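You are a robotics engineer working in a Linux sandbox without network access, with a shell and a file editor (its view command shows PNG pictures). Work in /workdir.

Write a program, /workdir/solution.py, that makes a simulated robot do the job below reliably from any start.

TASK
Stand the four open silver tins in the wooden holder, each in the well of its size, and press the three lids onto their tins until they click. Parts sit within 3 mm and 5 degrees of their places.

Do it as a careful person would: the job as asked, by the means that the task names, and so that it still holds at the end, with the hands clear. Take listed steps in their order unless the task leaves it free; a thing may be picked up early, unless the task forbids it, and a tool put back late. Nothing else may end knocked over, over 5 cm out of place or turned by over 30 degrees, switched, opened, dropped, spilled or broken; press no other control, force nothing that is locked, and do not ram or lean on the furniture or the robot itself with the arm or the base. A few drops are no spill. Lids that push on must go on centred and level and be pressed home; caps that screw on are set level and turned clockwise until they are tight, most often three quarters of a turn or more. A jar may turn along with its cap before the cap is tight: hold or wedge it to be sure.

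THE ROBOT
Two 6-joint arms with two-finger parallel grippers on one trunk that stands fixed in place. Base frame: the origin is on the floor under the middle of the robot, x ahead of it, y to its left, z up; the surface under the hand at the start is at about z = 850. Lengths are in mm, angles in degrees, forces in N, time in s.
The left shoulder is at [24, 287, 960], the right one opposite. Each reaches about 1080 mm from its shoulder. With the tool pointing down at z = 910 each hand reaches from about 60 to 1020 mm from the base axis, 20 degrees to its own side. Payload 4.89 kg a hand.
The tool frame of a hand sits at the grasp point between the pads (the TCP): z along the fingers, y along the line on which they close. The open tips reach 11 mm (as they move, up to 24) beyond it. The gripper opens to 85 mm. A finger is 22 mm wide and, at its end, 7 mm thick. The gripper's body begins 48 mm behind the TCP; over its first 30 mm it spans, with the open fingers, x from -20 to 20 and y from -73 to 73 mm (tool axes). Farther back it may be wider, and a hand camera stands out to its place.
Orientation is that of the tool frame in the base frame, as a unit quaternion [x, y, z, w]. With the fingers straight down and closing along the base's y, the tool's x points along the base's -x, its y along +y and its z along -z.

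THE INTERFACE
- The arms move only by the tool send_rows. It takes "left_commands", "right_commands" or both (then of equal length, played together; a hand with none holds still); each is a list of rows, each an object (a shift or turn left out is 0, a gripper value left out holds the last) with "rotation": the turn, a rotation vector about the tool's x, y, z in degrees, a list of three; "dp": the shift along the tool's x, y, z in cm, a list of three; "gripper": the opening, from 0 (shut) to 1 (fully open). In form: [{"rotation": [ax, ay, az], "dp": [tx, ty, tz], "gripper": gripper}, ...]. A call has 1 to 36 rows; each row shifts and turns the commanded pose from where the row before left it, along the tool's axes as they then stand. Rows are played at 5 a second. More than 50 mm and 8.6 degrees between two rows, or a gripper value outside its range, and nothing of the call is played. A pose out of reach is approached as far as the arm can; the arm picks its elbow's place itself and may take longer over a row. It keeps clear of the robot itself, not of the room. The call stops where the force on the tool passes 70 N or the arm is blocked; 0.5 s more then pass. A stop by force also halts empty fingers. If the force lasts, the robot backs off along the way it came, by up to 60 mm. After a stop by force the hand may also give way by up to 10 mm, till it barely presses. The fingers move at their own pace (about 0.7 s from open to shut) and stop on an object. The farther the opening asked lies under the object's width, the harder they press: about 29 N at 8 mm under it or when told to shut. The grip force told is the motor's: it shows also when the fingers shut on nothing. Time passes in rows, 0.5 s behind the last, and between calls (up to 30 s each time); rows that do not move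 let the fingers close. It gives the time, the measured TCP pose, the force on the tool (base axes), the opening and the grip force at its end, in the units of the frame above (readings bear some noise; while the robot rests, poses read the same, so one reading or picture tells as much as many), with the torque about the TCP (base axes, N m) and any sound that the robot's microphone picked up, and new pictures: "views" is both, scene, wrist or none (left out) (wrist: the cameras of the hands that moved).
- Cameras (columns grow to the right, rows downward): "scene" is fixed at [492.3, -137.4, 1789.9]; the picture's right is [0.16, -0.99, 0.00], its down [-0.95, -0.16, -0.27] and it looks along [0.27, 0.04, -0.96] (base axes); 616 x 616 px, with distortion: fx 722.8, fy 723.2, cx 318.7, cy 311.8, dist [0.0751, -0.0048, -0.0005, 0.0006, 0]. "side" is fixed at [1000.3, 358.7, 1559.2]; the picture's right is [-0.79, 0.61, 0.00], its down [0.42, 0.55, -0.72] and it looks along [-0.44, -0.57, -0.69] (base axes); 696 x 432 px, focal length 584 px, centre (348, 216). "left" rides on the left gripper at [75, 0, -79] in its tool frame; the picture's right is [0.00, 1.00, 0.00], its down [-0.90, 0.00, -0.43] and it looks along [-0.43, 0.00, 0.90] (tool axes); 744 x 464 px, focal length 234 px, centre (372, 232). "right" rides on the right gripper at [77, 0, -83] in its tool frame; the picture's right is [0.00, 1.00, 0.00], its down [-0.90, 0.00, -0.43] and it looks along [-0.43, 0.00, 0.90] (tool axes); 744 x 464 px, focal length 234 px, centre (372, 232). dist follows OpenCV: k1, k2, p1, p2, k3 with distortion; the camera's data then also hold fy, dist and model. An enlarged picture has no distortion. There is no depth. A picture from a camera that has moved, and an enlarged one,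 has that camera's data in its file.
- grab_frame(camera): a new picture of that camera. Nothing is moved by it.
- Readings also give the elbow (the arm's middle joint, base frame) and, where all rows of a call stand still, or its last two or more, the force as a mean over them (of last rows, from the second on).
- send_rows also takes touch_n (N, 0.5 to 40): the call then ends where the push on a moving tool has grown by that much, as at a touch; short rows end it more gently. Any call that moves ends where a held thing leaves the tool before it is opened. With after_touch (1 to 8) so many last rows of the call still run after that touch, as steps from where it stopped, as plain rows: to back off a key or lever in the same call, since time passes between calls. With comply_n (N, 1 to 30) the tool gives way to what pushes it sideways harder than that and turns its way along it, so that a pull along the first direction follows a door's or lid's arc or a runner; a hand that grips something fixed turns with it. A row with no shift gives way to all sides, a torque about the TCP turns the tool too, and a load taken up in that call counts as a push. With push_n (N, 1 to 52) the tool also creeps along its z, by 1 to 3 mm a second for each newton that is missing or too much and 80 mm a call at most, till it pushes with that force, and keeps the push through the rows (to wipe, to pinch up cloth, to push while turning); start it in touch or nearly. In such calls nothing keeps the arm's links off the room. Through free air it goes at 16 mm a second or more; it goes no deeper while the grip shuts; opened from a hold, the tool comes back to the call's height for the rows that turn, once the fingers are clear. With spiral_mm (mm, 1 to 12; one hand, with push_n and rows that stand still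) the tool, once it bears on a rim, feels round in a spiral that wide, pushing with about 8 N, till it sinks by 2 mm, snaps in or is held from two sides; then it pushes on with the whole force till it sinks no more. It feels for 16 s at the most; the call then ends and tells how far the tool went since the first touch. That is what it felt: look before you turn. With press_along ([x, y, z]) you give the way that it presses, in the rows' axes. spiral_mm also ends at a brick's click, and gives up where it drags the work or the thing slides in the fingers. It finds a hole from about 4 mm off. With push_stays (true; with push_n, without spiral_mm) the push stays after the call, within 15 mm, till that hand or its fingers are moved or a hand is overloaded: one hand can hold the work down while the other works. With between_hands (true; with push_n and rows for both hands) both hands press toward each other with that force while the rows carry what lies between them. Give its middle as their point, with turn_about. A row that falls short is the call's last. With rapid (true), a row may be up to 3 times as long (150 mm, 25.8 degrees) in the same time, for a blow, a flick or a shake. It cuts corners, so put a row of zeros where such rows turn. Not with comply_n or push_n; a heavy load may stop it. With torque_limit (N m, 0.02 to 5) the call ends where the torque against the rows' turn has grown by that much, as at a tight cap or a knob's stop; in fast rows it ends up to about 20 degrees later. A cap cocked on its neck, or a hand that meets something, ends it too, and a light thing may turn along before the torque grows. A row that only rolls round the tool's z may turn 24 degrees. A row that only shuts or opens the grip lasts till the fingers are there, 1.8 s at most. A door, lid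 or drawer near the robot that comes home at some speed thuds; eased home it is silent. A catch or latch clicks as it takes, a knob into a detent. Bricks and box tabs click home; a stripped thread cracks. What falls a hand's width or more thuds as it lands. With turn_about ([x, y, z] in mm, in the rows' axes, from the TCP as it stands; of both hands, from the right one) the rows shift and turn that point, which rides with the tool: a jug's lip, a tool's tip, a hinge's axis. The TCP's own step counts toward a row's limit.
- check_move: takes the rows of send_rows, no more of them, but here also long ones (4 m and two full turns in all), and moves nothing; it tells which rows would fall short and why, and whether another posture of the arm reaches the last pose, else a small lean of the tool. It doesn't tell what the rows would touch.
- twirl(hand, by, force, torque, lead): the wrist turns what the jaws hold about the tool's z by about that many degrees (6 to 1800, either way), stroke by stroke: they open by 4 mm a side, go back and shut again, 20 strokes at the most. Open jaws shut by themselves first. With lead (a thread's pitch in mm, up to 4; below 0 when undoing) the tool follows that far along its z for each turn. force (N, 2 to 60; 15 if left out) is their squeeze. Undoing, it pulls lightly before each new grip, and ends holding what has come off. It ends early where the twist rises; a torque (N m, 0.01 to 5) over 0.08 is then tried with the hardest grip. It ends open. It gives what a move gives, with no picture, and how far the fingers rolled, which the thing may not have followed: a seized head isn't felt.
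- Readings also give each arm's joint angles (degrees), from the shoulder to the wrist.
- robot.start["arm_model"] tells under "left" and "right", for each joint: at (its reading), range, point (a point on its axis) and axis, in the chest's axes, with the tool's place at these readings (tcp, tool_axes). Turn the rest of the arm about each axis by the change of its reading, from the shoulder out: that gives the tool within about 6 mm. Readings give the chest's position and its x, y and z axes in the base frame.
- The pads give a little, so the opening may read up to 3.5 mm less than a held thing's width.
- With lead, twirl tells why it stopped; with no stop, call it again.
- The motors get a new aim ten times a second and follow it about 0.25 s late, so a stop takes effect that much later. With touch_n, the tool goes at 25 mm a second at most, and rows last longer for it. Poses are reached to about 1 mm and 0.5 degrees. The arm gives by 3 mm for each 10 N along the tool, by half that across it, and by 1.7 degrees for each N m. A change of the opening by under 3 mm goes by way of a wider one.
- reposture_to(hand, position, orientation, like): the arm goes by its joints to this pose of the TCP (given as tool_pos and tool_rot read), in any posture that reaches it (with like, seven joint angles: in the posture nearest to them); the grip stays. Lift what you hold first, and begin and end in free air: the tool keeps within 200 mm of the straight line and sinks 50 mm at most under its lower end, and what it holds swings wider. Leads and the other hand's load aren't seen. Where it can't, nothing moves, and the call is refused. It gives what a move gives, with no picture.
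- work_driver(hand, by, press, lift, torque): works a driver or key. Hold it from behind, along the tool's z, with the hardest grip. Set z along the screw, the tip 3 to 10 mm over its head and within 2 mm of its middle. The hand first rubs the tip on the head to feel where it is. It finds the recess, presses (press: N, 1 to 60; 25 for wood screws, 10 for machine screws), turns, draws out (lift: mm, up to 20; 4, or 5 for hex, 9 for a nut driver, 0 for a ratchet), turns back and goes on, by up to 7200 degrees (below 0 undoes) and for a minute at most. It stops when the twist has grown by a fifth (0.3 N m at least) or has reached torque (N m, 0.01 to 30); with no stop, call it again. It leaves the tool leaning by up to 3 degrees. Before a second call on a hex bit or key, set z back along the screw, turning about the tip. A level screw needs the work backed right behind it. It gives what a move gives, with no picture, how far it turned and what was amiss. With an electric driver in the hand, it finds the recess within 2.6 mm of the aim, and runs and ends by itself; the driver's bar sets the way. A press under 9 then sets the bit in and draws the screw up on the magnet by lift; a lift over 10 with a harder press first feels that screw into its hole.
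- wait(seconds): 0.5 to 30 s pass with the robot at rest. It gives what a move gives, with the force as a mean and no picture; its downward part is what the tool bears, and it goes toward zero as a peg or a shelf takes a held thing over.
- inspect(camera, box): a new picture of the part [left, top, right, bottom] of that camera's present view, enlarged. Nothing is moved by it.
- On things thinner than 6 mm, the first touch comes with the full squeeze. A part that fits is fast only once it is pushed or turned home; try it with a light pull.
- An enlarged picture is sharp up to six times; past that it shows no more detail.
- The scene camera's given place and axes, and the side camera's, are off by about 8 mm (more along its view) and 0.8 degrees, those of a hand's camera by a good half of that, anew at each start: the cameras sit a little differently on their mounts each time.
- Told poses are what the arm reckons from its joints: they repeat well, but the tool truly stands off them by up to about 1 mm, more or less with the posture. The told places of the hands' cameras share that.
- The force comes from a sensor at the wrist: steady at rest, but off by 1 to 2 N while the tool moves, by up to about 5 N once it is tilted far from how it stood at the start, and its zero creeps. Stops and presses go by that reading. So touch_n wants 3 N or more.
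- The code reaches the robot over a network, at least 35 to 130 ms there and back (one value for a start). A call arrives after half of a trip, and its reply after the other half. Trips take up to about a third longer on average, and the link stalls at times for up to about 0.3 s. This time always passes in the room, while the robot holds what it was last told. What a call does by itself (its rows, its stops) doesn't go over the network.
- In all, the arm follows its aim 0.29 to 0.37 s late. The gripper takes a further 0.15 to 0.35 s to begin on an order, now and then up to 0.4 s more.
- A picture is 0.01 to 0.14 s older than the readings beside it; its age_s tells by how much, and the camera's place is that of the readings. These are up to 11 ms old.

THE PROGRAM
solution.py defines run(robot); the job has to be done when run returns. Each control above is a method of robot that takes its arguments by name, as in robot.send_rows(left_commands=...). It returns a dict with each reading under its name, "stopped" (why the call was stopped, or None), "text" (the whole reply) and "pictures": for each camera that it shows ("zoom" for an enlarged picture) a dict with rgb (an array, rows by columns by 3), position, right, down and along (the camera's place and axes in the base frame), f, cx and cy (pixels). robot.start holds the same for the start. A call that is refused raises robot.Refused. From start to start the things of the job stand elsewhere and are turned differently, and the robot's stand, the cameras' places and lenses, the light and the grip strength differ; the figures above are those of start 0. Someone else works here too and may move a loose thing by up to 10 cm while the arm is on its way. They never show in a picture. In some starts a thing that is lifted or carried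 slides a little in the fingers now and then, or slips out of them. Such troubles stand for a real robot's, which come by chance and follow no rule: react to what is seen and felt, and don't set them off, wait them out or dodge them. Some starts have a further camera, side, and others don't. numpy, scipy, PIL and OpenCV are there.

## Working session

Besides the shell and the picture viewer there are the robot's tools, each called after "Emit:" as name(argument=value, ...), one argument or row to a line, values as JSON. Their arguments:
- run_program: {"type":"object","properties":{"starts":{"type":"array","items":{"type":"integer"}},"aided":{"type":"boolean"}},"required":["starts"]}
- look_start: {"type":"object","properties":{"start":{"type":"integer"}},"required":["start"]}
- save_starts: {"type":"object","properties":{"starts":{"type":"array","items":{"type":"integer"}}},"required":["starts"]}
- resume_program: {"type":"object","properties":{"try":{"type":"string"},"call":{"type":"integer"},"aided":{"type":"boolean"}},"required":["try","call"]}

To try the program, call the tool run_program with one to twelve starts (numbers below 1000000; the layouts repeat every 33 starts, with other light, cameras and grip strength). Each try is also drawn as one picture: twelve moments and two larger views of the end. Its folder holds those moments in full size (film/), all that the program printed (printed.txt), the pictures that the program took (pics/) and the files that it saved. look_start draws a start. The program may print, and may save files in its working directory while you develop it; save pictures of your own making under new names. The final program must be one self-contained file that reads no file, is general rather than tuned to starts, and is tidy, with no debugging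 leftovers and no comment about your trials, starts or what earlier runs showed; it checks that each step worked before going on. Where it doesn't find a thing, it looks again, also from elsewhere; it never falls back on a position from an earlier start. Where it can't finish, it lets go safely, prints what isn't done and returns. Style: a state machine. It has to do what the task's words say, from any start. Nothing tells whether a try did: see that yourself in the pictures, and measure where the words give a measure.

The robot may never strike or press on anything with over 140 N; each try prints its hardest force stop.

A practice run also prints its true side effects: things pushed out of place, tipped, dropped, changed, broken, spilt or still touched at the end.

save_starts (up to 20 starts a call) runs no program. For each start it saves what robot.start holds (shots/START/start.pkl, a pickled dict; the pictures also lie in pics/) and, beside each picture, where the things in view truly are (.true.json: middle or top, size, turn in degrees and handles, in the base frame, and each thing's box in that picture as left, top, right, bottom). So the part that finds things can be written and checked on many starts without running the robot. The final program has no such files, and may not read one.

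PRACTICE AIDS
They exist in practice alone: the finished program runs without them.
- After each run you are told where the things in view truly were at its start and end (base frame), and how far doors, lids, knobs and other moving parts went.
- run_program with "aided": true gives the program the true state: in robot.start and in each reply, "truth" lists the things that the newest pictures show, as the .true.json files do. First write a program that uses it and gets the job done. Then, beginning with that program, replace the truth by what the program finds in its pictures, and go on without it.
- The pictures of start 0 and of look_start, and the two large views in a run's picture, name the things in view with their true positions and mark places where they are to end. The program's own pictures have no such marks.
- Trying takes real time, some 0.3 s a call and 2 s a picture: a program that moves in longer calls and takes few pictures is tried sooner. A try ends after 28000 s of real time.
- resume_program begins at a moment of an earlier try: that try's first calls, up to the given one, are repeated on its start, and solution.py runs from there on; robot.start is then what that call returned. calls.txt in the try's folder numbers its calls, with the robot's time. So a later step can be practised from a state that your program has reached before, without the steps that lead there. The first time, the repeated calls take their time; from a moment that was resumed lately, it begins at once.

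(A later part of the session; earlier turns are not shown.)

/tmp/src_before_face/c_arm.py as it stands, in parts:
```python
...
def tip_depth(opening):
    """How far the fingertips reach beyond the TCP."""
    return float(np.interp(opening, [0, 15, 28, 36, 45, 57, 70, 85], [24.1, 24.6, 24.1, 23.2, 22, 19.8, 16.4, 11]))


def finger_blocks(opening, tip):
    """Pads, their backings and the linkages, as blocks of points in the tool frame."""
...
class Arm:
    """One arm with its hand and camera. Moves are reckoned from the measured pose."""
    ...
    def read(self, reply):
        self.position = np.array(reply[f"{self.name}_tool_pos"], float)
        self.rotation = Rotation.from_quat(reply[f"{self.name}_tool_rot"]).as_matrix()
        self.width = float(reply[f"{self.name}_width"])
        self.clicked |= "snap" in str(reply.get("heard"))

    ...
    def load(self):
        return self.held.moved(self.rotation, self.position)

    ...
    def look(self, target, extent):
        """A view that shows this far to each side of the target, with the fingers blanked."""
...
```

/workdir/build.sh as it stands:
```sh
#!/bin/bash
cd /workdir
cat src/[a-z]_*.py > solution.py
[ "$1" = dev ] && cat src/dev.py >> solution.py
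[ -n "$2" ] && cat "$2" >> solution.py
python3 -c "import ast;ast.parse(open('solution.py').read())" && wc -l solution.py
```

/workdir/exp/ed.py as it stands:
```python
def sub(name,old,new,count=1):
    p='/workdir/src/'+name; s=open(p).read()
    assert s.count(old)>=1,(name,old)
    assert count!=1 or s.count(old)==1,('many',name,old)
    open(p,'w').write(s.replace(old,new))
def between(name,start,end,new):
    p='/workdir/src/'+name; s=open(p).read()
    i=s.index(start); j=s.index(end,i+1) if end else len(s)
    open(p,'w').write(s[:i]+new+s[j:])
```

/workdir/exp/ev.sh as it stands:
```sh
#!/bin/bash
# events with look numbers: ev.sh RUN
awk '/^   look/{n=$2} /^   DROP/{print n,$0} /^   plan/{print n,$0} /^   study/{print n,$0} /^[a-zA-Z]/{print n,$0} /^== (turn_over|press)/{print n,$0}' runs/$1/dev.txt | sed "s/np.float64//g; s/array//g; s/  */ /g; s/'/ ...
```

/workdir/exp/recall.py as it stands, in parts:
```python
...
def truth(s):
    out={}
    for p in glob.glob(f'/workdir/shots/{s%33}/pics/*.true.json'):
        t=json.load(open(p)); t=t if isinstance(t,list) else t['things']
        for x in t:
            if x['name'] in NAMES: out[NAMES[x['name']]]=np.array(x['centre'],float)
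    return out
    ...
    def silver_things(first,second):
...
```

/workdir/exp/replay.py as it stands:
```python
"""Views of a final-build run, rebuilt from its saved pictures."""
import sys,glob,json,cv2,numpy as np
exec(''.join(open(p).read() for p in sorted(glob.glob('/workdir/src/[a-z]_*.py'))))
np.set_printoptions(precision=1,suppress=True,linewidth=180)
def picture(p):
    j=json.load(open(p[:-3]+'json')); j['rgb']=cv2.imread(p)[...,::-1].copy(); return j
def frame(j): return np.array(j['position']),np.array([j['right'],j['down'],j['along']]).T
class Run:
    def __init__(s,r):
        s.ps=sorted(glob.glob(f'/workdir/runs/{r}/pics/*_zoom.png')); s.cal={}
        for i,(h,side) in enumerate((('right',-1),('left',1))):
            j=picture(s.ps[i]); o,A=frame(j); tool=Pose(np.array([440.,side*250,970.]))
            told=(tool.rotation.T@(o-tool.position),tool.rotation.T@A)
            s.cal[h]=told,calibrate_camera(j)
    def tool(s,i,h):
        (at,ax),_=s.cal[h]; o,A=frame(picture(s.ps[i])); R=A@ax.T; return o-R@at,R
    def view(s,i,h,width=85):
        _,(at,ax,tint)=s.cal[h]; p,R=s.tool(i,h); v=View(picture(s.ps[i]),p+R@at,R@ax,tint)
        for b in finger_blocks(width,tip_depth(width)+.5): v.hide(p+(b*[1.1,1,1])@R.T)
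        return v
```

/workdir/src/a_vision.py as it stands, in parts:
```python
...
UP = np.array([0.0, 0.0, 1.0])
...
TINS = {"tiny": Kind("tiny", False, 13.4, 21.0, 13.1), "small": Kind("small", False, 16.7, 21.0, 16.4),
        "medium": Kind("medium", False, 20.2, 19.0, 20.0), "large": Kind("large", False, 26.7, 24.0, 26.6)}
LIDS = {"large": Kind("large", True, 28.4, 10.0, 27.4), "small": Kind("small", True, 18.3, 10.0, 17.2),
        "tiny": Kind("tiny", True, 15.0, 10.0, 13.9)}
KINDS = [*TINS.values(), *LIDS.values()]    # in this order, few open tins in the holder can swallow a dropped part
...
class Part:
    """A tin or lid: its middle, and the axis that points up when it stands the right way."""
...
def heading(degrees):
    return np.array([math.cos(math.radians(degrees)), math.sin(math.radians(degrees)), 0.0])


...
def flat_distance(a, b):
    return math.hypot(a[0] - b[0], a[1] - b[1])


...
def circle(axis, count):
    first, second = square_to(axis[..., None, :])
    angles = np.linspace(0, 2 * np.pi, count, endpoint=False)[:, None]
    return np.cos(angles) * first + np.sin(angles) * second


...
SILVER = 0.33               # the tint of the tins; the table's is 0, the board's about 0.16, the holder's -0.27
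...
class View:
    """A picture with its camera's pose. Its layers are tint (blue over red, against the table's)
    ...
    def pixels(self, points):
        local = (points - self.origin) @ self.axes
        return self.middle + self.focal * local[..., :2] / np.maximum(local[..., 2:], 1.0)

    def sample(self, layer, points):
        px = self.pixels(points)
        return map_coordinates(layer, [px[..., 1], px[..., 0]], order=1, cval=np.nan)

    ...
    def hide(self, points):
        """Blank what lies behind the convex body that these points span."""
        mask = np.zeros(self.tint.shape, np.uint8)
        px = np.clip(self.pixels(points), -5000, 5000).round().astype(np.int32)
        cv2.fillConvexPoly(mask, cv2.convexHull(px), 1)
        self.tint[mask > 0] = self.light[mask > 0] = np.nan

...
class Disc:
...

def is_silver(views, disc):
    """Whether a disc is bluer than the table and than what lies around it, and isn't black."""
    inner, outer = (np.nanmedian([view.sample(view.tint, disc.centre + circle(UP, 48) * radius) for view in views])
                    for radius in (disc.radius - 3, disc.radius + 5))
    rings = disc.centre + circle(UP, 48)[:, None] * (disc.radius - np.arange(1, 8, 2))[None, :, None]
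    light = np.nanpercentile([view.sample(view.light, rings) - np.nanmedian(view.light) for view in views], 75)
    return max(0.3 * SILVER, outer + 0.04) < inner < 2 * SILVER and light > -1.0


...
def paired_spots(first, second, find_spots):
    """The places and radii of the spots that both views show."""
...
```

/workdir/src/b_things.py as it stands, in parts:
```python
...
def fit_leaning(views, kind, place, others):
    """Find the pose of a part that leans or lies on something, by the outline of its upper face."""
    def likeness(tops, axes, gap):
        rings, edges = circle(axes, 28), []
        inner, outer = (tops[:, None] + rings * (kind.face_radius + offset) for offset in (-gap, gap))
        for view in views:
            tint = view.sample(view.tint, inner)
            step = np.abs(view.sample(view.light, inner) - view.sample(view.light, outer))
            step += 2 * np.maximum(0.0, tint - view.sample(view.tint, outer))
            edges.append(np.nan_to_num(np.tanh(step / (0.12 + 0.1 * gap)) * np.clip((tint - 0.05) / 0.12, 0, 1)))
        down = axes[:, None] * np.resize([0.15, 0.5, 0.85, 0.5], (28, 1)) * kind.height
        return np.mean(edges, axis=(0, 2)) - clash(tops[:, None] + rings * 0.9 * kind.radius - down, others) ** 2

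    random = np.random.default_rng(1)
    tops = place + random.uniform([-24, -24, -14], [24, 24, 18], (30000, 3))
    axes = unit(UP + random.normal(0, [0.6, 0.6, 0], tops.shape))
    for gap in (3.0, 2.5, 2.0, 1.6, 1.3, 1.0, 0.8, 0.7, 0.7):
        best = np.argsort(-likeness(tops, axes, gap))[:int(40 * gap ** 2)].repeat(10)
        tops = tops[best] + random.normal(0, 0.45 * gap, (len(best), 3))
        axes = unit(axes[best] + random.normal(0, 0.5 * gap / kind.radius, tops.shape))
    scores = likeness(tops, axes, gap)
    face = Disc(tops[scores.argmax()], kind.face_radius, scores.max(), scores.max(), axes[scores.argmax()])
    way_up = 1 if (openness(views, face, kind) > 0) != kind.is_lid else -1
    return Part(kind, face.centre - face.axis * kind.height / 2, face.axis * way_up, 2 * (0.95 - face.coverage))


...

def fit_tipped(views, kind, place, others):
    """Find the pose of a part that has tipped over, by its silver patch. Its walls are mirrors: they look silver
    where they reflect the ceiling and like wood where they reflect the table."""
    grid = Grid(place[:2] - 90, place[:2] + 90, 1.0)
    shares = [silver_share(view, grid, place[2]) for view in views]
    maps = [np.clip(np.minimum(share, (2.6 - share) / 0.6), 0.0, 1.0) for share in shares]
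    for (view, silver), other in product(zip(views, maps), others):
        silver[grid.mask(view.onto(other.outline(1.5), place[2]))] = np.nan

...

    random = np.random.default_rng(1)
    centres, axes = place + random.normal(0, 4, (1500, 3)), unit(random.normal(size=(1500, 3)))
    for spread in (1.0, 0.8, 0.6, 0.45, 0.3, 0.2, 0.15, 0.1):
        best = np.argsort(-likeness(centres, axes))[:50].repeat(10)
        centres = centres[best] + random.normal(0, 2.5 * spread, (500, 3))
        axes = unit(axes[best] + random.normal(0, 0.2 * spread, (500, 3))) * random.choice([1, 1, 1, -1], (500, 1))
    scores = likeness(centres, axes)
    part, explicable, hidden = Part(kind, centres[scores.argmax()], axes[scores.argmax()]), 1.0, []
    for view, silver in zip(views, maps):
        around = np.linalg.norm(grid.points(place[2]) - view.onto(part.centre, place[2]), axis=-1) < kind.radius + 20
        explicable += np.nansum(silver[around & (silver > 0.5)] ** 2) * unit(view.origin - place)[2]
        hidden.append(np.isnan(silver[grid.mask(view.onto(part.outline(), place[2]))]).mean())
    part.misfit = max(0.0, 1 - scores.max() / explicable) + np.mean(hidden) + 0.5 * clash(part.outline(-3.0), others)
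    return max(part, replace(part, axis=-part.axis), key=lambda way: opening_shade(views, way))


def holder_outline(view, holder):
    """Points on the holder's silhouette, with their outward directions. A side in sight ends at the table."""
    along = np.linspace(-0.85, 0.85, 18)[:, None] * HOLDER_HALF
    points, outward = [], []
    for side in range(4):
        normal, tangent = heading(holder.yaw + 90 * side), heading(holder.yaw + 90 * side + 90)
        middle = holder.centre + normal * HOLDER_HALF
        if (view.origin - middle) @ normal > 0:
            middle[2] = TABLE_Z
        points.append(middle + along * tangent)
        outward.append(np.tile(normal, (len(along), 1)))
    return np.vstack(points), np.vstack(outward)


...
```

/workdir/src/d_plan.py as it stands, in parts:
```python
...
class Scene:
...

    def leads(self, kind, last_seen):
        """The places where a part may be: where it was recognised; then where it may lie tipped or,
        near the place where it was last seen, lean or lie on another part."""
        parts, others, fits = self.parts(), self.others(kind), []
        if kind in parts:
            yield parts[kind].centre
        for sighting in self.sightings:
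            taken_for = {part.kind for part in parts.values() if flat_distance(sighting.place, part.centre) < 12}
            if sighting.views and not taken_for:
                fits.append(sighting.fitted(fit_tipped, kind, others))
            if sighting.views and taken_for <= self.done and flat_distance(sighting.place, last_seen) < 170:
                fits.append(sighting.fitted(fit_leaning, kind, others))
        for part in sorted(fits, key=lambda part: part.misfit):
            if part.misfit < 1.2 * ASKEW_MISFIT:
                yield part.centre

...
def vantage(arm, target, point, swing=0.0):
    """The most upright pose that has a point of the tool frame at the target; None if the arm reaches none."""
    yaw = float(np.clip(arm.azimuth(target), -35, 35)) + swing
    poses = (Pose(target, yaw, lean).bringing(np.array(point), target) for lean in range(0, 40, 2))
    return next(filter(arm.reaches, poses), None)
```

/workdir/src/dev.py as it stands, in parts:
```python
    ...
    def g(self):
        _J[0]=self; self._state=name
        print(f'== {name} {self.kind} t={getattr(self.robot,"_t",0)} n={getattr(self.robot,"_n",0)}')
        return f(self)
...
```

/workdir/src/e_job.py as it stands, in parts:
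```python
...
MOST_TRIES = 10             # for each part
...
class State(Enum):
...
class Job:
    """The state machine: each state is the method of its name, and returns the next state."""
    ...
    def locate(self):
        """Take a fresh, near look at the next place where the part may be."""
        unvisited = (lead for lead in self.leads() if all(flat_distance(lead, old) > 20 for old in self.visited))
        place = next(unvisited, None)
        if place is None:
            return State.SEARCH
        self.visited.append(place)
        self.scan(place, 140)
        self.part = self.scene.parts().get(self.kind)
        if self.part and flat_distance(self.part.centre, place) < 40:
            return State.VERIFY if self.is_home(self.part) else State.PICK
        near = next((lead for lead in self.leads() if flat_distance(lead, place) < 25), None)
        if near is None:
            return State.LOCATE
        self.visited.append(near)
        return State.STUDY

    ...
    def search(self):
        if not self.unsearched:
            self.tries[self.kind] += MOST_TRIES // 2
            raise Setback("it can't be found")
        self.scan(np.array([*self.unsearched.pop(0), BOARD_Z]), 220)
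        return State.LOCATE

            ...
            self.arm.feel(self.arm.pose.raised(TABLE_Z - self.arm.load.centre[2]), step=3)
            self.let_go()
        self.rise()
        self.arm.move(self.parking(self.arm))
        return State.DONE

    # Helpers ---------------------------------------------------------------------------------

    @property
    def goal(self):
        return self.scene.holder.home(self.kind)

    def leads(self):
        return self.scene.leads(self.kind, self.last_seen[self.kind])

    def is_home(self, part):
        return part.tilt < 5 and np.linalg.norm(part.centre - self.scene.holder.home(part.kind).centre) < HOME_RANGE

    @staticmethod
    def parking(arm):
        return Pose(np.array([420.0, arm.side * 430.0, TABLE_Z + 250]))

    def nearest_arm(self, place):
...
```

```bash
cd /workdir && cat /tmp/bash_jobs.1000/3b5ad3004547/stdout /tmp/bash_jobs.1000/3b5ad3004547/stderr
python3 - <<'E'
import pickle,collections
R=pickle.load(open('/workdir/exp/recall.pkl','rb'))
for v in ('now','B','C'):
    print(v,'near misses',[(x[1][9:],x[3],x[4]) for x in R if x[0]==v and x[2]==8 and x[4] in('miss','wrong')])
    print(v,'false',[(x[1][9:],x[2],x[3]) for x in R if x[0]==v and x[4] in('false-part','tipped-as-disc')][:14])
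E
```

```text
now far {'miss': 24, 'ok': 499, 'false-part': 4, 'wrong': 55, 'false': 22}
now near {'ok': 112, 'miss': 5, 'wrong': 11, 'false': 1, 'false-part': 1}
A far {'miss': 23, 'ok': 500, 'false': 29, 'wrong': 55, 'false-part': 10, 'tipped-as-disc': 2}
A near {'ok': 112, 'miss': 5, 'wrong': 11, 'false': 1, 'false-part': 1}
B far {'ok': 510, 'false-part': 27, 'wrong': 56, 'tipped-as-disc': 9, 'false': 40, 'miss': 12}
B near {'ok': 113, 'miss': 4, 'wrong': 11, 'false': 2, 'false-part': 1, 'tipped-as-disc': 2}
C far {'ok': 510, 'false': 36, 'false-part': 38, 'wrong': 56, 'tipped-as-disc': 13, 'miss': 12}
C near {'ok': 113, 'miss': 4, 'wrong': 11, 'false': 3, 'false-part': 2, 'tipped-as-disc': 2}

real	10m41.789s
user	20m44.958s
sys	0m12.245s
now near misses [('12', 'small tin', 'miss'), ('28', 'small tin', 'wrong'), ('42', 'small tin', 'wrong'), ('102', 'tiny tin', 'miss'), ('102', 'small tin', 'miss'), ('104', 'small tin', 'miss'), ('104', 'medium tin', 'miss'), ('146', 'tiny tin', 'wrong'), ('146', 'medium tin', 'wrong'), ('150', 'tiny tin', 'wrong'), ('150', 'large tin', 'wrong'), ('150', 'tiny lid', 'wrong'), ('153', 'tiny tin', 'wrong'), ('153', 'medium tin', 'wrong'), ('153', 'tiny lid', 'wrong'), ('153', 'small lid', 'wrong')]
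now false [('0', 2, '[982. 170. 863.]'), ('12', 2, '[987. 173. 859.]'), ('107', 8, '[ 973. -436.  866.]'), ('139', 2, '[ 847. -457.  864.]'), ('147', 4, '[983. 176. 858.]')]
B near misses [('12', 'small tin', 'miss'), ('28', 'small tin', 'wrong'), ('42', 'small tin', 'wrong'), ('102', 'tiny tin', 'miss'), ('102', 'small tin', 'miss'), ('104', 'small tin', 'miss'), ('146', 'tiny tin', 'wrong'), ('146', 'medium tin', 'wrong'), ('150', 'tiny tin', 'wrong'), ('150', 'large tin', 'wrong'), ('150', 'tiny lid', 'wrong'), ('153', 'tiny tin', 'wrong'), ('153', 'medium tin', 'wrong'), ('153', 'tiny lid', 'wrong'), ('153', 'small lid', 'wrong')]
B false [('0', 2, '[989. 178. 854.]'), ('0', 4, '[988. 176. 856.]'), ('12', 2, '[987. 173. 859.]'), ('17', 4, '[937. 375. 858.]'), ('17', 6, 'tiny tin'), ('25', 4, '[937. 276. 855.]'), ('26', 4, '[935. 225. 861.]'), ('32', 4, '[988. 328. 855.]'), ('102', 4, '[889. 327. 855.]'), ('106', 2, '[ 845. -452.  871.]'), ('107', 4, '[938. 277. 855.]'), ('107', 8, '[ 973. -436.  866.]'), ('113', 4, '[939. 327. 854.]'), ('118', 4, '[934. 373. 861.]')]
C near misses [('12', 'small tin', 'miss'), ('28', 'small tin', 'wrong'), ('42', 'small tin', 'wrong'), ('102', 'tiny tin', 'miss'), ('102', 'small tin', 'miss'), ('104', 'small tin', 'miss'), ('146', 'tiny tin', 'wrong'), ('146', 'medium tin', 'wrong'), ('150', 'tiny tin', 'wrong'), ('150', 'large tin', 'wrong'), ('150', 'tiny lid', 'wrong'), ('153', 'tiny tin', 'wrong'), ('153', 'medium tin', 'wrong'), ('153', 'tiny lid', 'wrong'), ('153', 'small lid', 'wrong')]
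C false [('0', 4, '[988. 176. 855.]'), ('12', 2, '[987. 173. 859.]'), ('12', 4, '[988. 175. 855.]'), ('17', 4, '[935. 373. 862.]'), ('17', 6, 'tiny tin'), ('25', 4, '[938. 276. 854.]'), ('26', 4, '[935. 225. 861.]'), ('27', 4, '[933. 176. 862.]'), ('31', 4, '[988. 277. 855.]'), ('32', 4, '[988. 329. 854.]'), ('9', 2, 'tiny tin'), ('101', 4, '[885. 275. 861.]'), ('102', 4, '[889. 327. 854.]'), ('107', 4, '[939. 276. 855.]')]
```

```bash
cd /workdir
cat > exp/faint.py <<'E'
from recall import *
def one(name):
    s=int(name.split('start')[1]); T=truth(s); res=[]
    r=Run(name)
    for a,h in ((2,'right'),(4,'left')):
        vs=[r.view(a,h),r.view(a+1,h)]; ds,os_=silver_things(*vs)
        for p,rad in paired_spots(*vs,round_spots):
            if any(flat_distance(p,d.centre)<d.radius+6 for d in ds) or not is_silver(vs,Disc(p,rad,0,0)): continue
            k=min(T,key=lambda k:flat_distance(T[k],p)); d=flat_distance(T[k],p)
            new=all(flat_distance(p,o)>15 for o in os_)
            m=[round(f(vs,k if d<15 else TINS['small'],p,[]).misfit,2) for f in (fit_leaning,)]
            res.append((s,a,str(k),round(d),p.round().tolist(),new,m))
    return res
if __name__=='__main__':
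    names=[os.path.basename(p) for g in('016','017','025','026','029') for p in sorted(glob.glob(f'/workdir/runs/{g}_*'))]
    with Pool(2) as P: R=sum(P.map(one,names,1),[])
    print('on a part',[(x[0],x[2],x[3],'new' if x[5] else 'dup',float(x[6][0])) for x in R if x[3]<15])
    print('beside a part',[(x[0],x[2],x[3],x[4],x[5]) for x in R if 15<=x[3]<70])
    far=[x for x in R if x[3]>=70]; print('far',len(far),'new',sum(x[5] for x in far),'misfits',np.sort([x[6][0] for x in far])[:12].tolist())
E
time OMP_NUM_THREADS=1 OPENBLAS_NUM_THREADS=1 python3 -W ignore exp/faint.py 2>&1 | tail -12
```

```text
on a part [(0, 'small tin', 3, 'dup', 0.21), (0, 'tiny tin', 8, 'dup', 0.05), (12, 'tiny tin', 2, 'dup', 0.67), (17, 'tiny tin', 2, 'dup', 0.64), (26, 'tiny tin', 2, 'dup', 0.61), (31, 'small tin', 2, 'dup', 0.22), (42, 'tiny tin', 2, 'dup', 0.75), (42, 'medium tin', 3, 'new', 0.22), (42, 'small tin', 7, 'dup', 0.25), (9, 'tiny tin', 4, 'dup', 0.59), (102, 'medium tin', 7, 'dup', 0.21), (102, 'large tin', 1, 'dup', 0.15), (102, 'small tin', 5, 'dup', 0.1), (104, 'small tin', 3, 'dup', 0.17), (110, 'tiny tin', 6, 'dup', 0.57), (113, 'tiny lid', 1, 'new', 0.71), (118, 'tiny tin', 4, 'dup', 0.38), (118, 'tiny tin', 2, 'dup', 0.57), (99, 'tiny tin', 5, 'dup', -0.01), (108, 'tiny tin', 2, 'dup', 0.6), (108, 'small tin', 2, 'dup', 0.18), (111, 'tiny tin', 0, 'dup', 0.61), (116, 'tiny tin', 4, 'dup', 0.5), (125, 'tiny tin', 2, 'dup', 0.6), (132, 'tiny tin', 6, 'dup', -0.02), (132, 'tiny tin', 7, 'dup', -0.02), (134, 'small tin', 3, 'dup', 0.22), (140, 'small tin', 4, 'new', 0.17), (140, 'small lid', 2, 'new', 1.03), (141, 'tiny tin', 2, 'dup', 0.58), (143, 'tiny tin', 4, 'dup', 0.52), (143, 'small tin', 1, 'dup', 0.14), (144, 'tiny tin', 2, 'dup', 0.63), (145, 'large tin', 5, 'new',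 0.24), (146, 'small tin', 1, 'dup', 0.14), (146, 'tiny lid', 4, 'new', 0.88), (149, 'small tin', 2, 'dup', 0.16), (149, 'tiny tin', 3, 'dup', 0.58), (150, 'small tin', 1, 'dup', 0.15), (151, 'tiny tin', 5, 'dup', 0.37), (151, 'small tin', 1, 'dup', 0.17), (151, 'tiny tin', 2, 'dup', 0.66), (154, 'small tin', 2, 'new', 0.11)]
beside a part [(0, 'small tin', 31, [919.0, -233.0, 858.0], True), (31, 'tiny lid', 20, [734.0, 15.0, 914.0], True), (102, 'tiny tin', 15, [663.0, -32.0, 836.0], True), (103, 'tiny tin', 42, [748.0, -47.0, 861.0], True), (103, 'tiny tin', 39, [746.0, -51.0, 860.0], True), (134, 'tiny lid', 38, [651.0, -14.0, 905.0], True), (138, 'tiny lid', 54, [747.0, -109.0, 862.0], True), (144, 'small lid', 30, [736.0, -74.0, 907.0], True), (145, 'small tin', 22, [878.0, -48.0, 910.0], False), (147, 'small lid', 27, [816.0, 86.0, 867.0], True), (148, 'tiny lid', 40, [736.0, 5.0, 902.0], True), (152, 'tiny lid', 28, [731.0, -32.0, 898.0], True), (154, 'medium tin', 39, [766.0, -136.0, 913.0], True)]
far 365 new 165 misfits [0.03, 0.16, 0.17, 0.19, 0.2, 0.22, 0.22, 0.25, 0.25, 0.25, 0.25, 0.26]
real	4m8.583s
user	7m43.744s
sys	0m23.084s
```

```bash
cd /workdir && cp -r src exp/src_026 && cat > exp/e_thorough.py <<'E'
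from ed import sub
sub('d_plan.py','''    def leads(self, kind, last_seen):
        """The places where a part may be: where it was recognised; then where it may lie tipped or,
        near the place where it was last seen, lean or lie on another part."""''','''    def leads(self, kind, last_seen, radius):
        """The places where a part may be: where it was recognised; then where it may lie tipped or,
        within a radius of the place where it was last seen, show its face in any other way."""''')
sub('d_plan.py','flat_distance(sighting.place, last_seen) < 170:','flat_distance(sighting.place, last_seen) < radius:')
sub('e_job.py','''        near = next((lead for lead in self.leads() if flat_distance(lead, place) < 25), None)
        if near is None:
            return State.LOCATE
        self.visited.append(near)
        return State.STUDY''','''        near = [lead for lead in self.leads() if flat_distance(lead, place) < 25][:1]
        self.visited += near
        return State.STUDY if near or self.is_hard_to_find else State.LOCATE''')
sub('e_job.py','''    def leads(self):
        return self.scene.leads(self.kind, self.last_seen[self.kind])''','''    @property
    def is_hard_to_find(self):
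        """Once a whole search has failed, every hint of the part is worth a close look."""
        return self.tries[self.kind] > MOST_TRIES // 2

    def leads(self):
        return self.scene.leads(self.kind, self.last_seen[self.kind], math.inf if self.is_hard_to_find else 170)''')
E
python3 exp/e_thorough.py && diff -r src exp/src_026 | grep -c '^[<>]'
cat > exp/reach.py <<'E'
from replay import *
class R: start={'chest position':[0,0,960.],'arm_model':{h:{'point':[[60,y,0]]} for h,y in(('left',420),('right',-420))},'pictures':{'left':0,'right':0},**{f'{h}_{k}':v for h in('left','right') for k,v in(('tool_pos',[0,0,0]),('tool_rot',[0,1,0,0]),('width',85))}}
arms=[Arm(R,'right'),Arm(R,'left')]
for x in (380,450,950,1000,1040,1080):
    print(x,''.join('.' if all(vantage(a,np.array([x,y,862.]),[0,s,140]) for s in(-42,42) for a in arms if flat_distance(a.base,[x,y])<min(flat_distance(b.base,[x,y]) for b in arms)+60) else 'X' for y in range(-620,561,40)))
E
python3 exp/reach.py
cat > exp/blind.py <<'E'


# ---- practice only: the circle fit never succeeds on the small tin while it stands on the board
_st=silver_things
def silver_things(first,second):
    discs,others=_st(first,second)
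    gone=[d for d in discs if 14<d.radius<18.6 and 878<d.centre[2]<888 and _J[0].scene.holder is not None and flat_distance(d.centre,_J[0].scene.holder.centre)>110]
    discs=[d for d in discs if not any(d is g for g in gone)]
    return discs,others+[p for p,_ in paired_spots(first,second,silver_spots) if any(flat_distance(p,g.centre)<g.radius+6 for g in gone)]
E
./build.sh dev exp/blind.py
```

```text
21
380 ..............................
450 ..............................
950 ..............................
1000 ..............................
1040 ..............................
1080 ..............XXXX............
1657 solution.py
```

Emit:
run_program(
  starts=[154,146],
)

```text
start 154: the program ran to its end; ended at 681 s after 337 calls; force stops 0; side effects: none; picture: runs/030_start154/film.png
truly, at the start (base frame, mm): tiny silver tin middle [757.0, -220.0, 873.0], turned 1.0 degrees; small silver tin middle [857.0, -163.0, 873.0], turned -92.0 degrees; silver disc tin middle [774.0, -173.0, 871.0], turned -92.0 degrees; large silver tin middle [819.0, -262.0, 874.0], turned -92.0 degrees; tiny silver lid middle [684.0, -50.0, 855.0], turned -78.0 degrees; small silver lid middle [670.0, 39.0, 855.0], turned 80.0 degrees; large silver lid middle [695.0, 105.0, 855.0], turned -90.0 degrees; pick-up magnet middle [690.0, 170.0, 872.0], turned -90.0 degrees; kitchen scale tare button middle [714.0, 245.0, 869.0], slid to -0.0 (shut 0.0, open 2.0); kitchen scale middle [800.0, 300.0, 859.0], turned -90.0 degrees; glass bowl middle [729.0, -378.0, 890.0], turned -92.0 degrees; wooden disc holder middle [825.0, 45.0, 861.0], turned -90.0 degrees; small binder clip lever middle [732.0, -388.0, 879.0], turned to -0.0 degrees (shut 0.0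, open 160.0); small binder clip jaw middle [728.0, -383.0, 874.0], turned to -0.0 degrees (shut 0.0, open 38.0); cell tester test button middle [740.0, 444.0, 876.0], slid to -0.0 (shut 0.0, open 5.0); small binder clip middle [728.0, -383.0, 872.0], turned -111.0 degrees
truly, at the end (base frame, mm): tiny silver tin middle [790.0, 81.0, 874.0], turned -29.0 degrees; small silver tin middle [790.0, 9.0, 874.0], turned -51.0 degrees; silver disc tin middle [861.0, 80.0, 873.0], turned -71.0 degrees; large silver tin middle [861.0, 10.0, 876.0], turned -83.0 degrees; tiny silver lid middle [790.0, 81.0, 881.0], turned -88.0 degrees; small silver lid middle [790.0, 9.0, 881.0], turned 100.0 degrees; large silver lid middle [861.0, 10.0, 884.0], turned -110.0 degrees; glass bowl middle [729.0, -378.0, 890.0], turned -92.0 degrees; small binder clip lever middle [732.0, -388.0, 879.0], turned to -0.0 degrees (shut 0.0, open 160.0); small binder clip jaw middle [728.0, -383.0, 874.0], turned to -0.0 degrees (shut 0.0, open 38.0); small binder clip middle [728.0, -383.0, 872.0], turned -111.0 degrees; cell tester middle [719.0, 475.0, 862.0], turned -90.0 degrees; small binder clip lever middle [732.0, -388.0, 876.0], turned to -0.0 degrees (shut 0.0, open 160.0); cell tester test button middle [740.0, 444.0, 876.0], slid to -0.0 (shut 0.0, open 5.0); small binder clip jaw middle [748.0, -392.0, 879.0], turned to -0.0 degrees (shut 0.0, open 38.0); aa battery middle [687.0, 600.0, 857.0], turned -82.0 degrees
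truly, parts that move: kitchen scale tare button slides from 0 (shut) to 2 (open) mm: -0 at the start, -0 to -0 on the way, -0 at the end; small binder clip lever turns from 0 (shut) to 160 (open) degrees: -0 at the start, -0 to -0 on the way, -0 at the end; small binder clip jaw turns from 0 (shut) to 38 (open) degrees: -0 at the start, -0 to -0 on the way, -0 at the end; cell tester test button slides from 0 (shut) to 5 (open) mm: -0 at the start, -0 to -0 on the way, -0 at the end; small binder clip jaw turns from 0 (shut) to 38 (open) degrees: -0 at the start, -0 to -0 on the way, -0 at the end; small binder clip lever turns from 0 (shut) to 160 (open) degrees: -0 at the start, -0 to -0 on the way, -0 at the end; small binder clip lever turns from 0 (shut) to 160 (open) degrees: -0 at the start, -0 to -0 on the way, -0 at the end; small binder clip jaw turns from 0 (shut) to 38 (open) degrees: -0 at the start, -0 to -0 on the way, -0 at the end
search (small tin): it can't be found
pick (small tin): no hand can get at it
All four tins stand in their wells, and the lids are on. t 680.9

start 146: the program ran to its end; ended at 425 s after 237 calls; force stops 0; side effects: none; picture: runs/030_start146/film.png
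truly, at the start (base frame, mm): tiny silver tin middle [703.0, -49.0, 873.0], turned 109.0 degrees; small silver tin middle [849.0, -37.0, 873.0], turned -3.0 degrees; silver disc tin middle [786.0, -73.0, 871.0], turned -95.0 degrees; large silver tin middle [844.0, -227.0, 874.0], turned 119.0 degrees; tiny silver lid middle [666.0, 57.0, 855.0], turned -99.0 degrees; small silver lid middle [751.0, 269.0, 855.0], turned -35.0 degrees; large silver lid middle [688.0, 191.0, 855.0], turned -89.0 degrees; pick-up magnet middle [690.0, 270.0, 872.0], turned -90.0 degrees; glass bowl middle [732.0, -275.0, 890.0], turned -95.0 degrees; kitchen scale tare button middle [714.0, 345.0, 869.0], slid to -0.0 (shut 0.0, open 2.0); small binder clip lever middle [735.0, -285.0, 879.0], turned to -0.0 degrees (shut 0.0, open 160.0); small binder clip jaw middle [731.0, -280.0, 874.0], turned to -0.0 degrees (shut 0.0, open 38.0); small binder clip middle [730.0, -279.0, 872.0], turned -114.0 degrees; small binder clip jaw middle [751.0, -290.0, 879.0], turned to -0.0 degrees (shut 0.0, open 38.0); small binder clip middle [751.0, -290.0, 877.0], turned 72.0 degrees; wooden disc holder middle [825.0, 145.0, 861.0], turned -90.0 degrees
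truly, at the end (base frame, mm): tiny silver tin middle [790.0, 181.0, 874.0], turned 131.0 degrees; small silver tin middle [790.0, 109.0, 874.0], turned 51.0 degrees; silver disc tin middle [861.0, 183.0, 873.0], turned -75.0 degrees; large silver tin middle [861.0, 110.0, 876.0], turned 159.0 degrees; tiny silver lid middle [790.0, 181.0, 881.0], turned -110.0 degrees; small silver lid middle [790.0, 109.0, 881.0], turned -15.0 degrees; large silver lid middle [861.0, 110.0, 884.0], turned -59.0 degrees; kitchen scale tare button middle [714.0, 345.0, 869.0], slid to -0.0 (shut 0.0, open 2.0); pick-up magnet middle [690.0, 270.0, 872.0], turned -90.0 degrees; cell tester test button middle [740.0, 544.0, 876.0], slid to -0.0 (shut 0.0, open 5.0); glass bowl middle [732.0, -275.0, 890.0], turned -95.0 degrees; small binder clip lever middle [735.0, -285.0, 879.0], turned to -0.0 degrees (shut 0.0, open 160.0); cell tester middle [719.0, 575.0, 862.0], turned -90.0 degrees; small binder clip jaw middle [731.0, -280.0, 874.0], turned to -0.0 degrees (shut 0.0, open 38.0); small binder clip middle [730.0, -279.0, 872.0], turned -114.0 degrees; small binder clip jaw middle [751.0, -290.0, 879.0], turned to -0.0 degrees (shut 0.0, open 38.0)
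truly, parts that move: kitchen scale tare button slides from 0 (shut) to 2 (open) mm: -0 at the start, -0 to -0 on the way, -0 at the end; small binder clip lever turns from 0 (shut) to 160 (open) degrees: -0 at the start, -0 to -0 on the way, -0 at the end; small binder clip jaw turns from 0 (shut) to 38 (open) degrees: -0 at the start, -0 to -0 on the way, -0 at the end; small binder clip jaw turns from 0 (shut) to 38 (open) degrees: -0 at the start, -0 to -0 on the way, -0 at the end; cell tester test button slides from 0 (shut) to 5 (open) mm: -0 at the start, -0 to -0 on the way, -0 at the end; bend of the ribbon cable turns from -80 (shut) to 80 (open) degrees: 0 at the start, 0 to 0 on the way, 0 at the end; small binder clip lever turns from 0 (shut) to 160 (open) degrees: -0 at the start, -0 to -0 on the way, -0 at the end; small binder clip lever turns from 0 (shut) to 160 (open) degrees: -0 at the start, -0 to -0 on the way, -0 at the end
All four tins stand in their wells, and the lids are on. t 425.0
```

```bash
cd /workdir && exp/ev.sh 030_start154 150 | head -40; echo; exp/ev.sh 030_start146 150 | head -8; grep -n "no hand" -B8 runs/030_start154/dev.txt | cut -c1-170
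```

```text
9 plan [ 756.7 -220.8 872.5] tilt 0 brg 0 (right, [ 756.3, -221.5, 897.1], 60, 2, [789.3, 79.8, 898.6], 30, 2, TO_GOAL, 1.0)
50 search (small tin): it cant be found
54 plan [ 773.1 -174.2 871.5] tilt 0 brg 0 (left, [ 774.6, -175.1, 897. ], -30, 12, [863.1, 80.9, 898.5], -10, 12, TO_GOAL, 4.9)
61 plan [ 818.3 -262.8 874. ] tilt 0 brg 0 (right, [ 818.2, -262.9, 894.1], 30, 6, [860.6, 8.8, 895.6], 40, 6, TO_GOAL, 1.9)
71 study [ 740.5 -387.5 868. ] (small tin, [ 745. , -386.9, 866.4], 41, -3, 0.0)
71 plan [ 745. -386.9 866.4] tilt 41 brg -3 None
71 pick (small tin): no hand can get at it
78 study [ 848.2 -173.7 888.1] (small tin, [ 856.1, -163.4, 870.1], 11, -1, -0.01)
78 plan [ 856.1 -163.4 870.1] tilt 11 brg -1 (right, [ 856.7, -163.5, 887.6], -1, -2, [555.7, -3.3, 877.8], 30, 9, TO_TABLE, 0.3)
80 plan [557.8 -1.7 860.5] tilt 0 brg 0 (left, [557.8, -1.7, 884. ], -30, 0, [789.1, 9.6, 897.5], -20, 0, TO_GOAL, 0.0)
87 plan [694.1 105.3 855. ] tilt 0 brg 0 (right, [694.2, 105.4, 872.9], 50, 6, [861.3, 10.2, 901.4], 30, 6, TO_GOAL, 8.1)
92 == press large lid t=555.5 n=269
94 plan [669.9 38.7 855. ] tilt 0 brg 0 (left, [669.9, 38.7, 875.1], -20, 0, [789.2, 10.2, 900.6], 0, 0, TO_GOAL, 5.7)
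99 == press small lid t=610.7 n=299
101 plan [683.8 -50.1 855. ] tilt 0 brg 0 (left, [683.8, -50.1, 875.9], -50, 0, [789.3, 82.2, 901.4], -60, 0, TO_GOAL, 6.0)
106 == press tiny lid t=660.4 n=328
108 All four tins stand in their wells, and the lids are on.

9 plan [702.3 -49.1 872.5] tilt 0 brg 0 (left, [702.3, -49.1, 896.6], -30, 0, [789. , 182.5, 898.1], -10, 0, TO_GOAL, 0.1)
19 study [847.4 -37.4 871.1] (small tin, [847.4, -37.3, 870.7], 5, -4, -0.03)
19 plan [847.4 -37.3 870.7] tilt 5 brg -4 (right, [848. , -37.3, 888.2], -4, -2, [559.1, -0.5, 878. ], 30, 3, TO_TABLE, 0.4)
21 plan [560.1 0.1 860.5] tilt 0 brg 0 (left, [560.1, 0.1, 884. ], -30, 0, [788.6, 109.8, 897.5], -10, 0, TO_GOAL, 0.1)
28 plan [786. -73.1 871.5] tilt 0 brg 0 (left, [786. , -73.1, 895.1], -30, 0, [861.2, 182. , 896.6], -10, 0, TO_GOAL, 0.1)
35 plan [ 844. -227.1 874. ] tilt 0 brg 0 (right, [ 845.5, -227.1, 895.5], 0, 18, [861.4, 111. , 897. ], 40, 18, TO_GOAL, 11.5)
42 plan [686.7 190.6 855. ] tilt 0 brg 0 (left, [686.7, 190.6, 871.8], -50, 0, [859.9, 111.4, 900.3], -20, 0, TO_GOAL, 6.9)
47 == press large lid t=302.8 n=169
370-   scene [('tiny tin', [790, 81, 874], 0, 0.5), ('medium tin', [860, 81, 873], 0, 0.0), ('large tin', [861, 9, 876], 0, 0.0), ('large lid', [694, 106, 855], 0, 1.1), 
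371-== study small tin t=399.0 n=186
372-   look 69 right [ 741.1 -387.6  953.3]
373-   look 70 right [ 740.6 -387.9  953.1]
374-   look 71 right [ 740.5 -387.8  952.9]
375-   study [ 740.5 -387.5  868. ] ('small tin', array([ 745. , -386.9,  866.4]), 41, -3, 0.0)
376-== pick small tin t=409.7 n=192
377-   plan [ 745.  -386.9  866.4] tilt 41 brg -3 None
378:pick (small tin): no hand can get at it
```

```bash
cd /workdir
cat > exp/black.py <<'E'
from recall import *
import re,pickle
def face_stats(vs,p):
    face=p.centre+p.axis*np.sign(p.axis[2])*p.kind.height/2
    rings=face+circle(p.axis,48)[:,None]*(p.kind.face_radius-np.arange(1,8,2))[None,:,None]
    L=[v.sample(v.light,rings)-np.nanmedian(v.light) for v in vs]; T=[v.sample(v.tint,rings) for v in vs]
    return [round(float(x),2) for x in (np.nanpercentile(L,75),np.nanpercentile(L,50),np.nanpercentile(T,50))]
def lv(l):
    v=View(dict(rgb=cv2.imdecode(l['jpg'],1),f=l['f'],cx=l['cx'],cy=l['cy']),l['origin'],l['axes'],l['tint']); return v
K={str(k):k for k in KINDS}; out=[]
for d in sorted(glob.glob('/workdir/runs/0[23]*_*/dev.txt')+glob.glob('/workdir/runs/01[67]_*/dev.txt')):
    if not re.search(r'/0(16|17|2[2-5]|30)_',d): continue
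    L=None; looks=[]
    for line in open(d):
        if line.startswith('=='): looks=[]
        if line.startswith('   look'): looks.append(int(line.split()[1]))
        m=re.match(r"   study .*\('(.*)', array\(\[(.*)\]\), (-?\d+), (-?\d+), (.*)\)",line)
        if m and looks:
            L=L or pickle.load(open(d[:-7]+'log.pkl','rb')); t,b=int(m[3]),int(m[4])
            if 65<t<115: continue
            p=Part(K[m[1]],np.array(eval(m[2])),heading(b)*math.sin(math.radians(t))+UP*math.cos(math.radians(t)))
            out.append((face_stats([lv(L[i]) for i in looks],p),d.split('/')[-2].replace('start',''),m[1],t))
out.sort(); print(len(out)); [print(o) for o in out[:7]]; print('tints',sorted(o[0][2] for o in out)[-4:])
def one(name):
    s=int(name.split('start')[1]); T=truth(s); r=Run(name); res=[]
    for a,h in ((2,'right'),(4,'left')):
        vs=[r.view(a,h),r.view(a+1,h)]; ds,os_=silver_things(*vs)
        for p in os_+[d.centre for d in ds]:
            if min(flat_distance(c,p) for c in T.values())<45: continue
            for k in (TINS['small'],LIDS['tiny']):
                f=fit_leaning(vs,k,p,[])
                if f.misfit<.33: res.append((round(f.misfit,2),s,f.centre.round().astype(int).tolist(),face_stats(vs,f)))
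    return res
with Pool(2) as P: R=sorted(sum(P.map(one,[os.path.basename(p) for p in sorted(glob.glob('/workdir/runs/02[69]_*'))],1),[]))
print('clutter',len(R),'of which not black',sum(x[3][0]>-1 for x in R)); [print(x) for x in R[:5]]; print('not black:'); [print(x) for x in [x for x in R if x[3][0]>-1][:8]]
E
time OMP_NUM_THREADS=1 OPENBLAS_NUM_THREADS=1 python3 -W ignore exp/black.py 2>&1 | sed 's/np.float64//g' | tail -30
```

```text
52
([-0.82, -0.99, 0.24], '030_154', 'small tin', 11)
([-0.65, -0.79, 0.3], '016_12', 'small tin', 4)
([-0.47, -0.74, 0.28], '016_0', 'tiny tin', 40)
([-0.44, -0.57, 0.3], '017_99', 'tiny tin', 38)
([-0.43, -0.63, 0.29], '022_2', 'medium tin', 37)
([-0.39, -0.65, 0.31], '025_132', 'tiny tin', 40)
([-0.38, -0.56, 0.31], '024_24', 'large tin', 25)
tints [0.34, 0.34, 0.34, 0.34]
clutter 85 of which not black 60
((-0.01), 135, [1019, -490, 861], [-0.77, -1.07, 1.09])
((0.03), 135, [1006, -476, 870], [-0.56, -0.91, 1.18])
((0.03), 150, [991, -456, 872], [-0.51, -0.69, 1.12])
((0.04), 150, [990, -455, 873], [-0.51, -0.68, 1.13])
((0.07), 142, [949, -456, 858], [-1.07, -1.34, 0.25])
not black:
((-0.01), 135, [1019, -490, 861], [-0.77, -1.07, 1.09])
((0.03), 135, [1006, -476, 870], [-0.56, -0.91, 1.18])
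((0.03), 150, [991, -456, 872], [-0.51, -0.69, 1.12])
((0.04), 150, [990, -455, 873], [-0.51, -0.68, 1.13])
((0.09), 135, [973, -454, 908], [-0.49, -0.83, 1.12])
((0.14), 149, [988, -492, 866], [-0.3, -0.89, 0.99])
((0.15), 150, [989, -452, 869], [-0.52, -0.73, 1.07])
((0.15), 150, [990, -452, 868], [-0.51, -0.73, 1.08])
real	4m10.831s
user	7m22.375s
sys	0m32.657s
```

```bash
cd /workdir && cat > exp/bowl.py <<'E'
from replay import *
import pickle
L=pickle.load(open('/workdir/runs/030_start154/log.pkl','rb')); ims=[]
t,b=41,-3; p=Part(TINS['small'],np.array([745.,-386.9,866.4]),heading(b)*math.sin(math.radians(t))+UP*math.cos(math.radians(t)))
for i in (69,70,71):
    l=L[i]; rgb=cv2.imdecode(l['jpg'],1); v=View(dict(rgb=rgb,f=l['f'],cx=l['cx'],cy=l['cy']),l['origin'],l['axes'],l['tint'])
    im=rgb[...,::-1].copy()
    for q in v.pixels(p.top+circle(p.axis,24)*16.4): cv2.circle(im,tuple(int(x) for x in q),2,(0,255,0),-1)
    ims.append(im[82:382,192:552])
    rings=p.top+circle(p.axis,48)[:,None]*(16.4-np.arange(1,8,2))[None,:,None]
    print(np.nanpercentile(v.sample(v.light,rings)-np.nanmedian(v.light),[25,50,75]).round(2).tolist(),np.nanpercentile(v.sample(v.tint,rings),[25,50,75]).round(2).tolist())
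cv2.imwrite('pics/a.png',np.hstack(ims))
E
python3 exp/bowl.py
```

```text
[-1.19, -0.4, -0.22] [0.14, 0.16, 0.17]
[-1.57, -1.54, -0.31] [0.13, 0.14, 0.15]
[-1.72, -0.36, -0.22] [0.12, 0.13, 0.15]
```

View /workdir/pics/a.png

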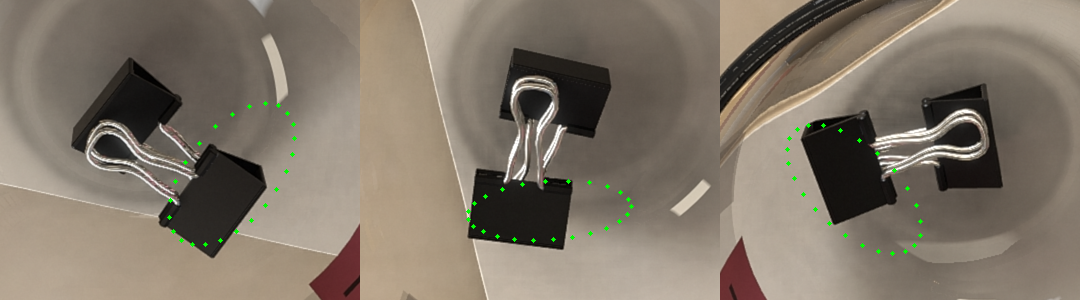

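```bash
cd /workdir && cat > exp/abs.py <<'E'
import replay,re,pickle
from replay import *
import inspect as I
src=open('/workdir/src/b_things.py').read()
a=src.index('def fit_tipped'); b=src.index('def holder_outline')
exec(src[a:b].replace("    return max(part, replace","    global LAST; LAST=(scores.max(),explicable)\n    return max(part, replace"))
def lv(l):
    v=View(dict(rgb=cv2.imdecode(l['jpg'],1),f=l['f'],cx=l['cx'],cy=l['cy']),l['origin'],l['axes'],l['tint'])
    for blk in finger_blocks(l['width'],tip_depth(l['width'])+.5): v.hide(l['position']+(blk*[1.1,1,1])@l['rotation'].T)
    return v
K={str(k):k for k in KINDS}; out=[]
for d in sorted(glob.glob('/workdir/runs/*/dev.txt')):
    if not re.search(r'/0(16|17|2[2-5]|30)_',d): continue
    L=None; looks=[]
    for line in open(d):
        if line.startswith('=='): looks=[]
        if line.startswith('   look'): looks.append(int(line.split()[1]))
        m=re.match(r"   study \[(.*?)\] \('(.*)', array\(\[(.*)\]\), (-?\d+), (-?\d+), (.*)\)",line)
        if m and looks and (65<int(m[4])<115 or '-386.9' in line):
            L=L or pickle.load(open(d[:-7]+'log.pkl','rb')); k=K[m[2]]; vs=[lv(L[i]) for i in looks]; pl=np.array(m[1].split(),float)
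            p=fit_tipped(vs,k,pl,[]); area=len(vs)*2*k.radius*k.height
            out.append((round(float(LAST[1]/area),2),round(float(LAST[0]/area),2),round(float(p.misfit),2),d.split('/')[-2].replace('start',''),m[2]))
            if '-386.9' in line: print('bowl: tipped',p.misfit,round(p.tilt),'leaning',fit_leaning(vs,k,pl,[]).misfit)
out.sort(); print(len(out),'explicable/area, score/area, misfit'); [print(o) for o in out[:6]]
E
OMP_NUM_THREADS=1 python3 -W ignore exp/abs.py 2>&1 | tail
```

```text
bowl: tipped 0.0 41 leaning 0.8264245033264159
25 explicable/area, score/area, misfit
(0.11, 0.11, 0.0, '030_154', 'small tin')
(0.4, 0.39, 0.04, '016_17', 'tiny tin')
(0.42, 0.35, 0.15, '023_18', 'small tin')
(0.43, 0.46, 0.0, '016_0', 'tiny tin')
(0.44, 0.45, 0.0, '016_9', 'tiny tin')
(0.44, 0.45, 0.0, '023_18', 'tiny tin')
```

```bash
cd /workdir && cat > exp/e_floor.py <<'E'
from ed import sub
sub('a_vision.py','''def is_silver(views, disc):
    """Whether a disc is bluer than the table and than what lies around it, and isn't black."""
    inner, outer = (np.nanmedian([view.sample(view.tint, disc.centre + circle(UP, 48) * radius) for view in views])
                    for radius in (disc.radius - 3, disc.radius + 5))
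    rings = disc.centre + circle(UP, 48)[:, None] * (disc.radius - np.arange(1, 8, 2))[None, :, None]
    light = np.nanpercentile([view.sample(view.light, rings) - np.nanmedian(view.light) for view in views], 75)
    return max(0.3 * SILVER, outer + 0.04) < inner < 2 * SILVER and light > -1.0''','''def is_silver(views, disc, contrast=0.04):
    """Whether a disc is bluer than the table and, by this contrast, than what lies around it, but not blue or black."""
    ring = circle(disc.axis, 48)
    inner, outer = (np.nanmedian([view.sample(view.tint, disc.centre + ring * radius) for view in views])
                    for radius in (disc.radius - 3, disc.radius + 5))
    rings = disc.centre + ring[:, None] * (disc.radius - np.arange(1, 8, 2))[None, :, None]
    light = np.nanpercentile([view.sample(view.light, rings) - np.nanmedian(view.light) for view in views], 75)
    return max(0.3 * SILVER, outer + contrast) < inner < 2 * SILVER and light > -1.0''')
sub('b_things.py','''    return Part(kind, face.centre - face.axis * kind.height / 2, face.axis * way_up, 2 * (0.95 - face.coverage))''',
'''    misfit = 2 * (0.95 - face.coverage) + (not is_silver(views, face, contrast=-math.inf))
    return Part(kind, face.centre - face.axis * kind.height / 2, face.axis * way_up, misfit)''')
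sub('b_things.py','''    part.misfit = max(0.0, 1 - scores.max() / explicable) +''','''    explicable = max(explicable, 0.5 * kind.radius * kind.height * len(views))      # a faint patch is no part
    part.misfit = max(0.0, 1 - scores.max() / explicable) +''')
sub('b_things.py','axes[scores.argmax()]), 1.0, []','axes[scores.argmax()]), 0.0, []')
E
python3 exp/e_floor.py; awk 'length>120' src/[a-z]_*.py
cat > exp/hide.py <<'E'


# ---- practice only: the small tin is invisible where it stands at the start, to make the program search and give up
_st=silver_things; _AT=[]
def silver_things(first,second):
    discs,others=_st(first,second)
    if not _AT:
        tins=[p for p in [d.centre for d in discs]+others if 865<p[2]<895 and 780<p[0]<950]
        _AT.append(min(tins,key=lambda p:min(flat_distance(p,q) for q in ((820,-15),(801,-57),(906,-134)))))
        print('   hidden',_AT[0])
    return [d for d in discs if flat_distance(d.centre,_AT[0])>40],[p for p in others if flat_distance(p,_AT[0])>45]
E
./build.sh dev exp/hide.py
```

```text
1662 solution.py
```

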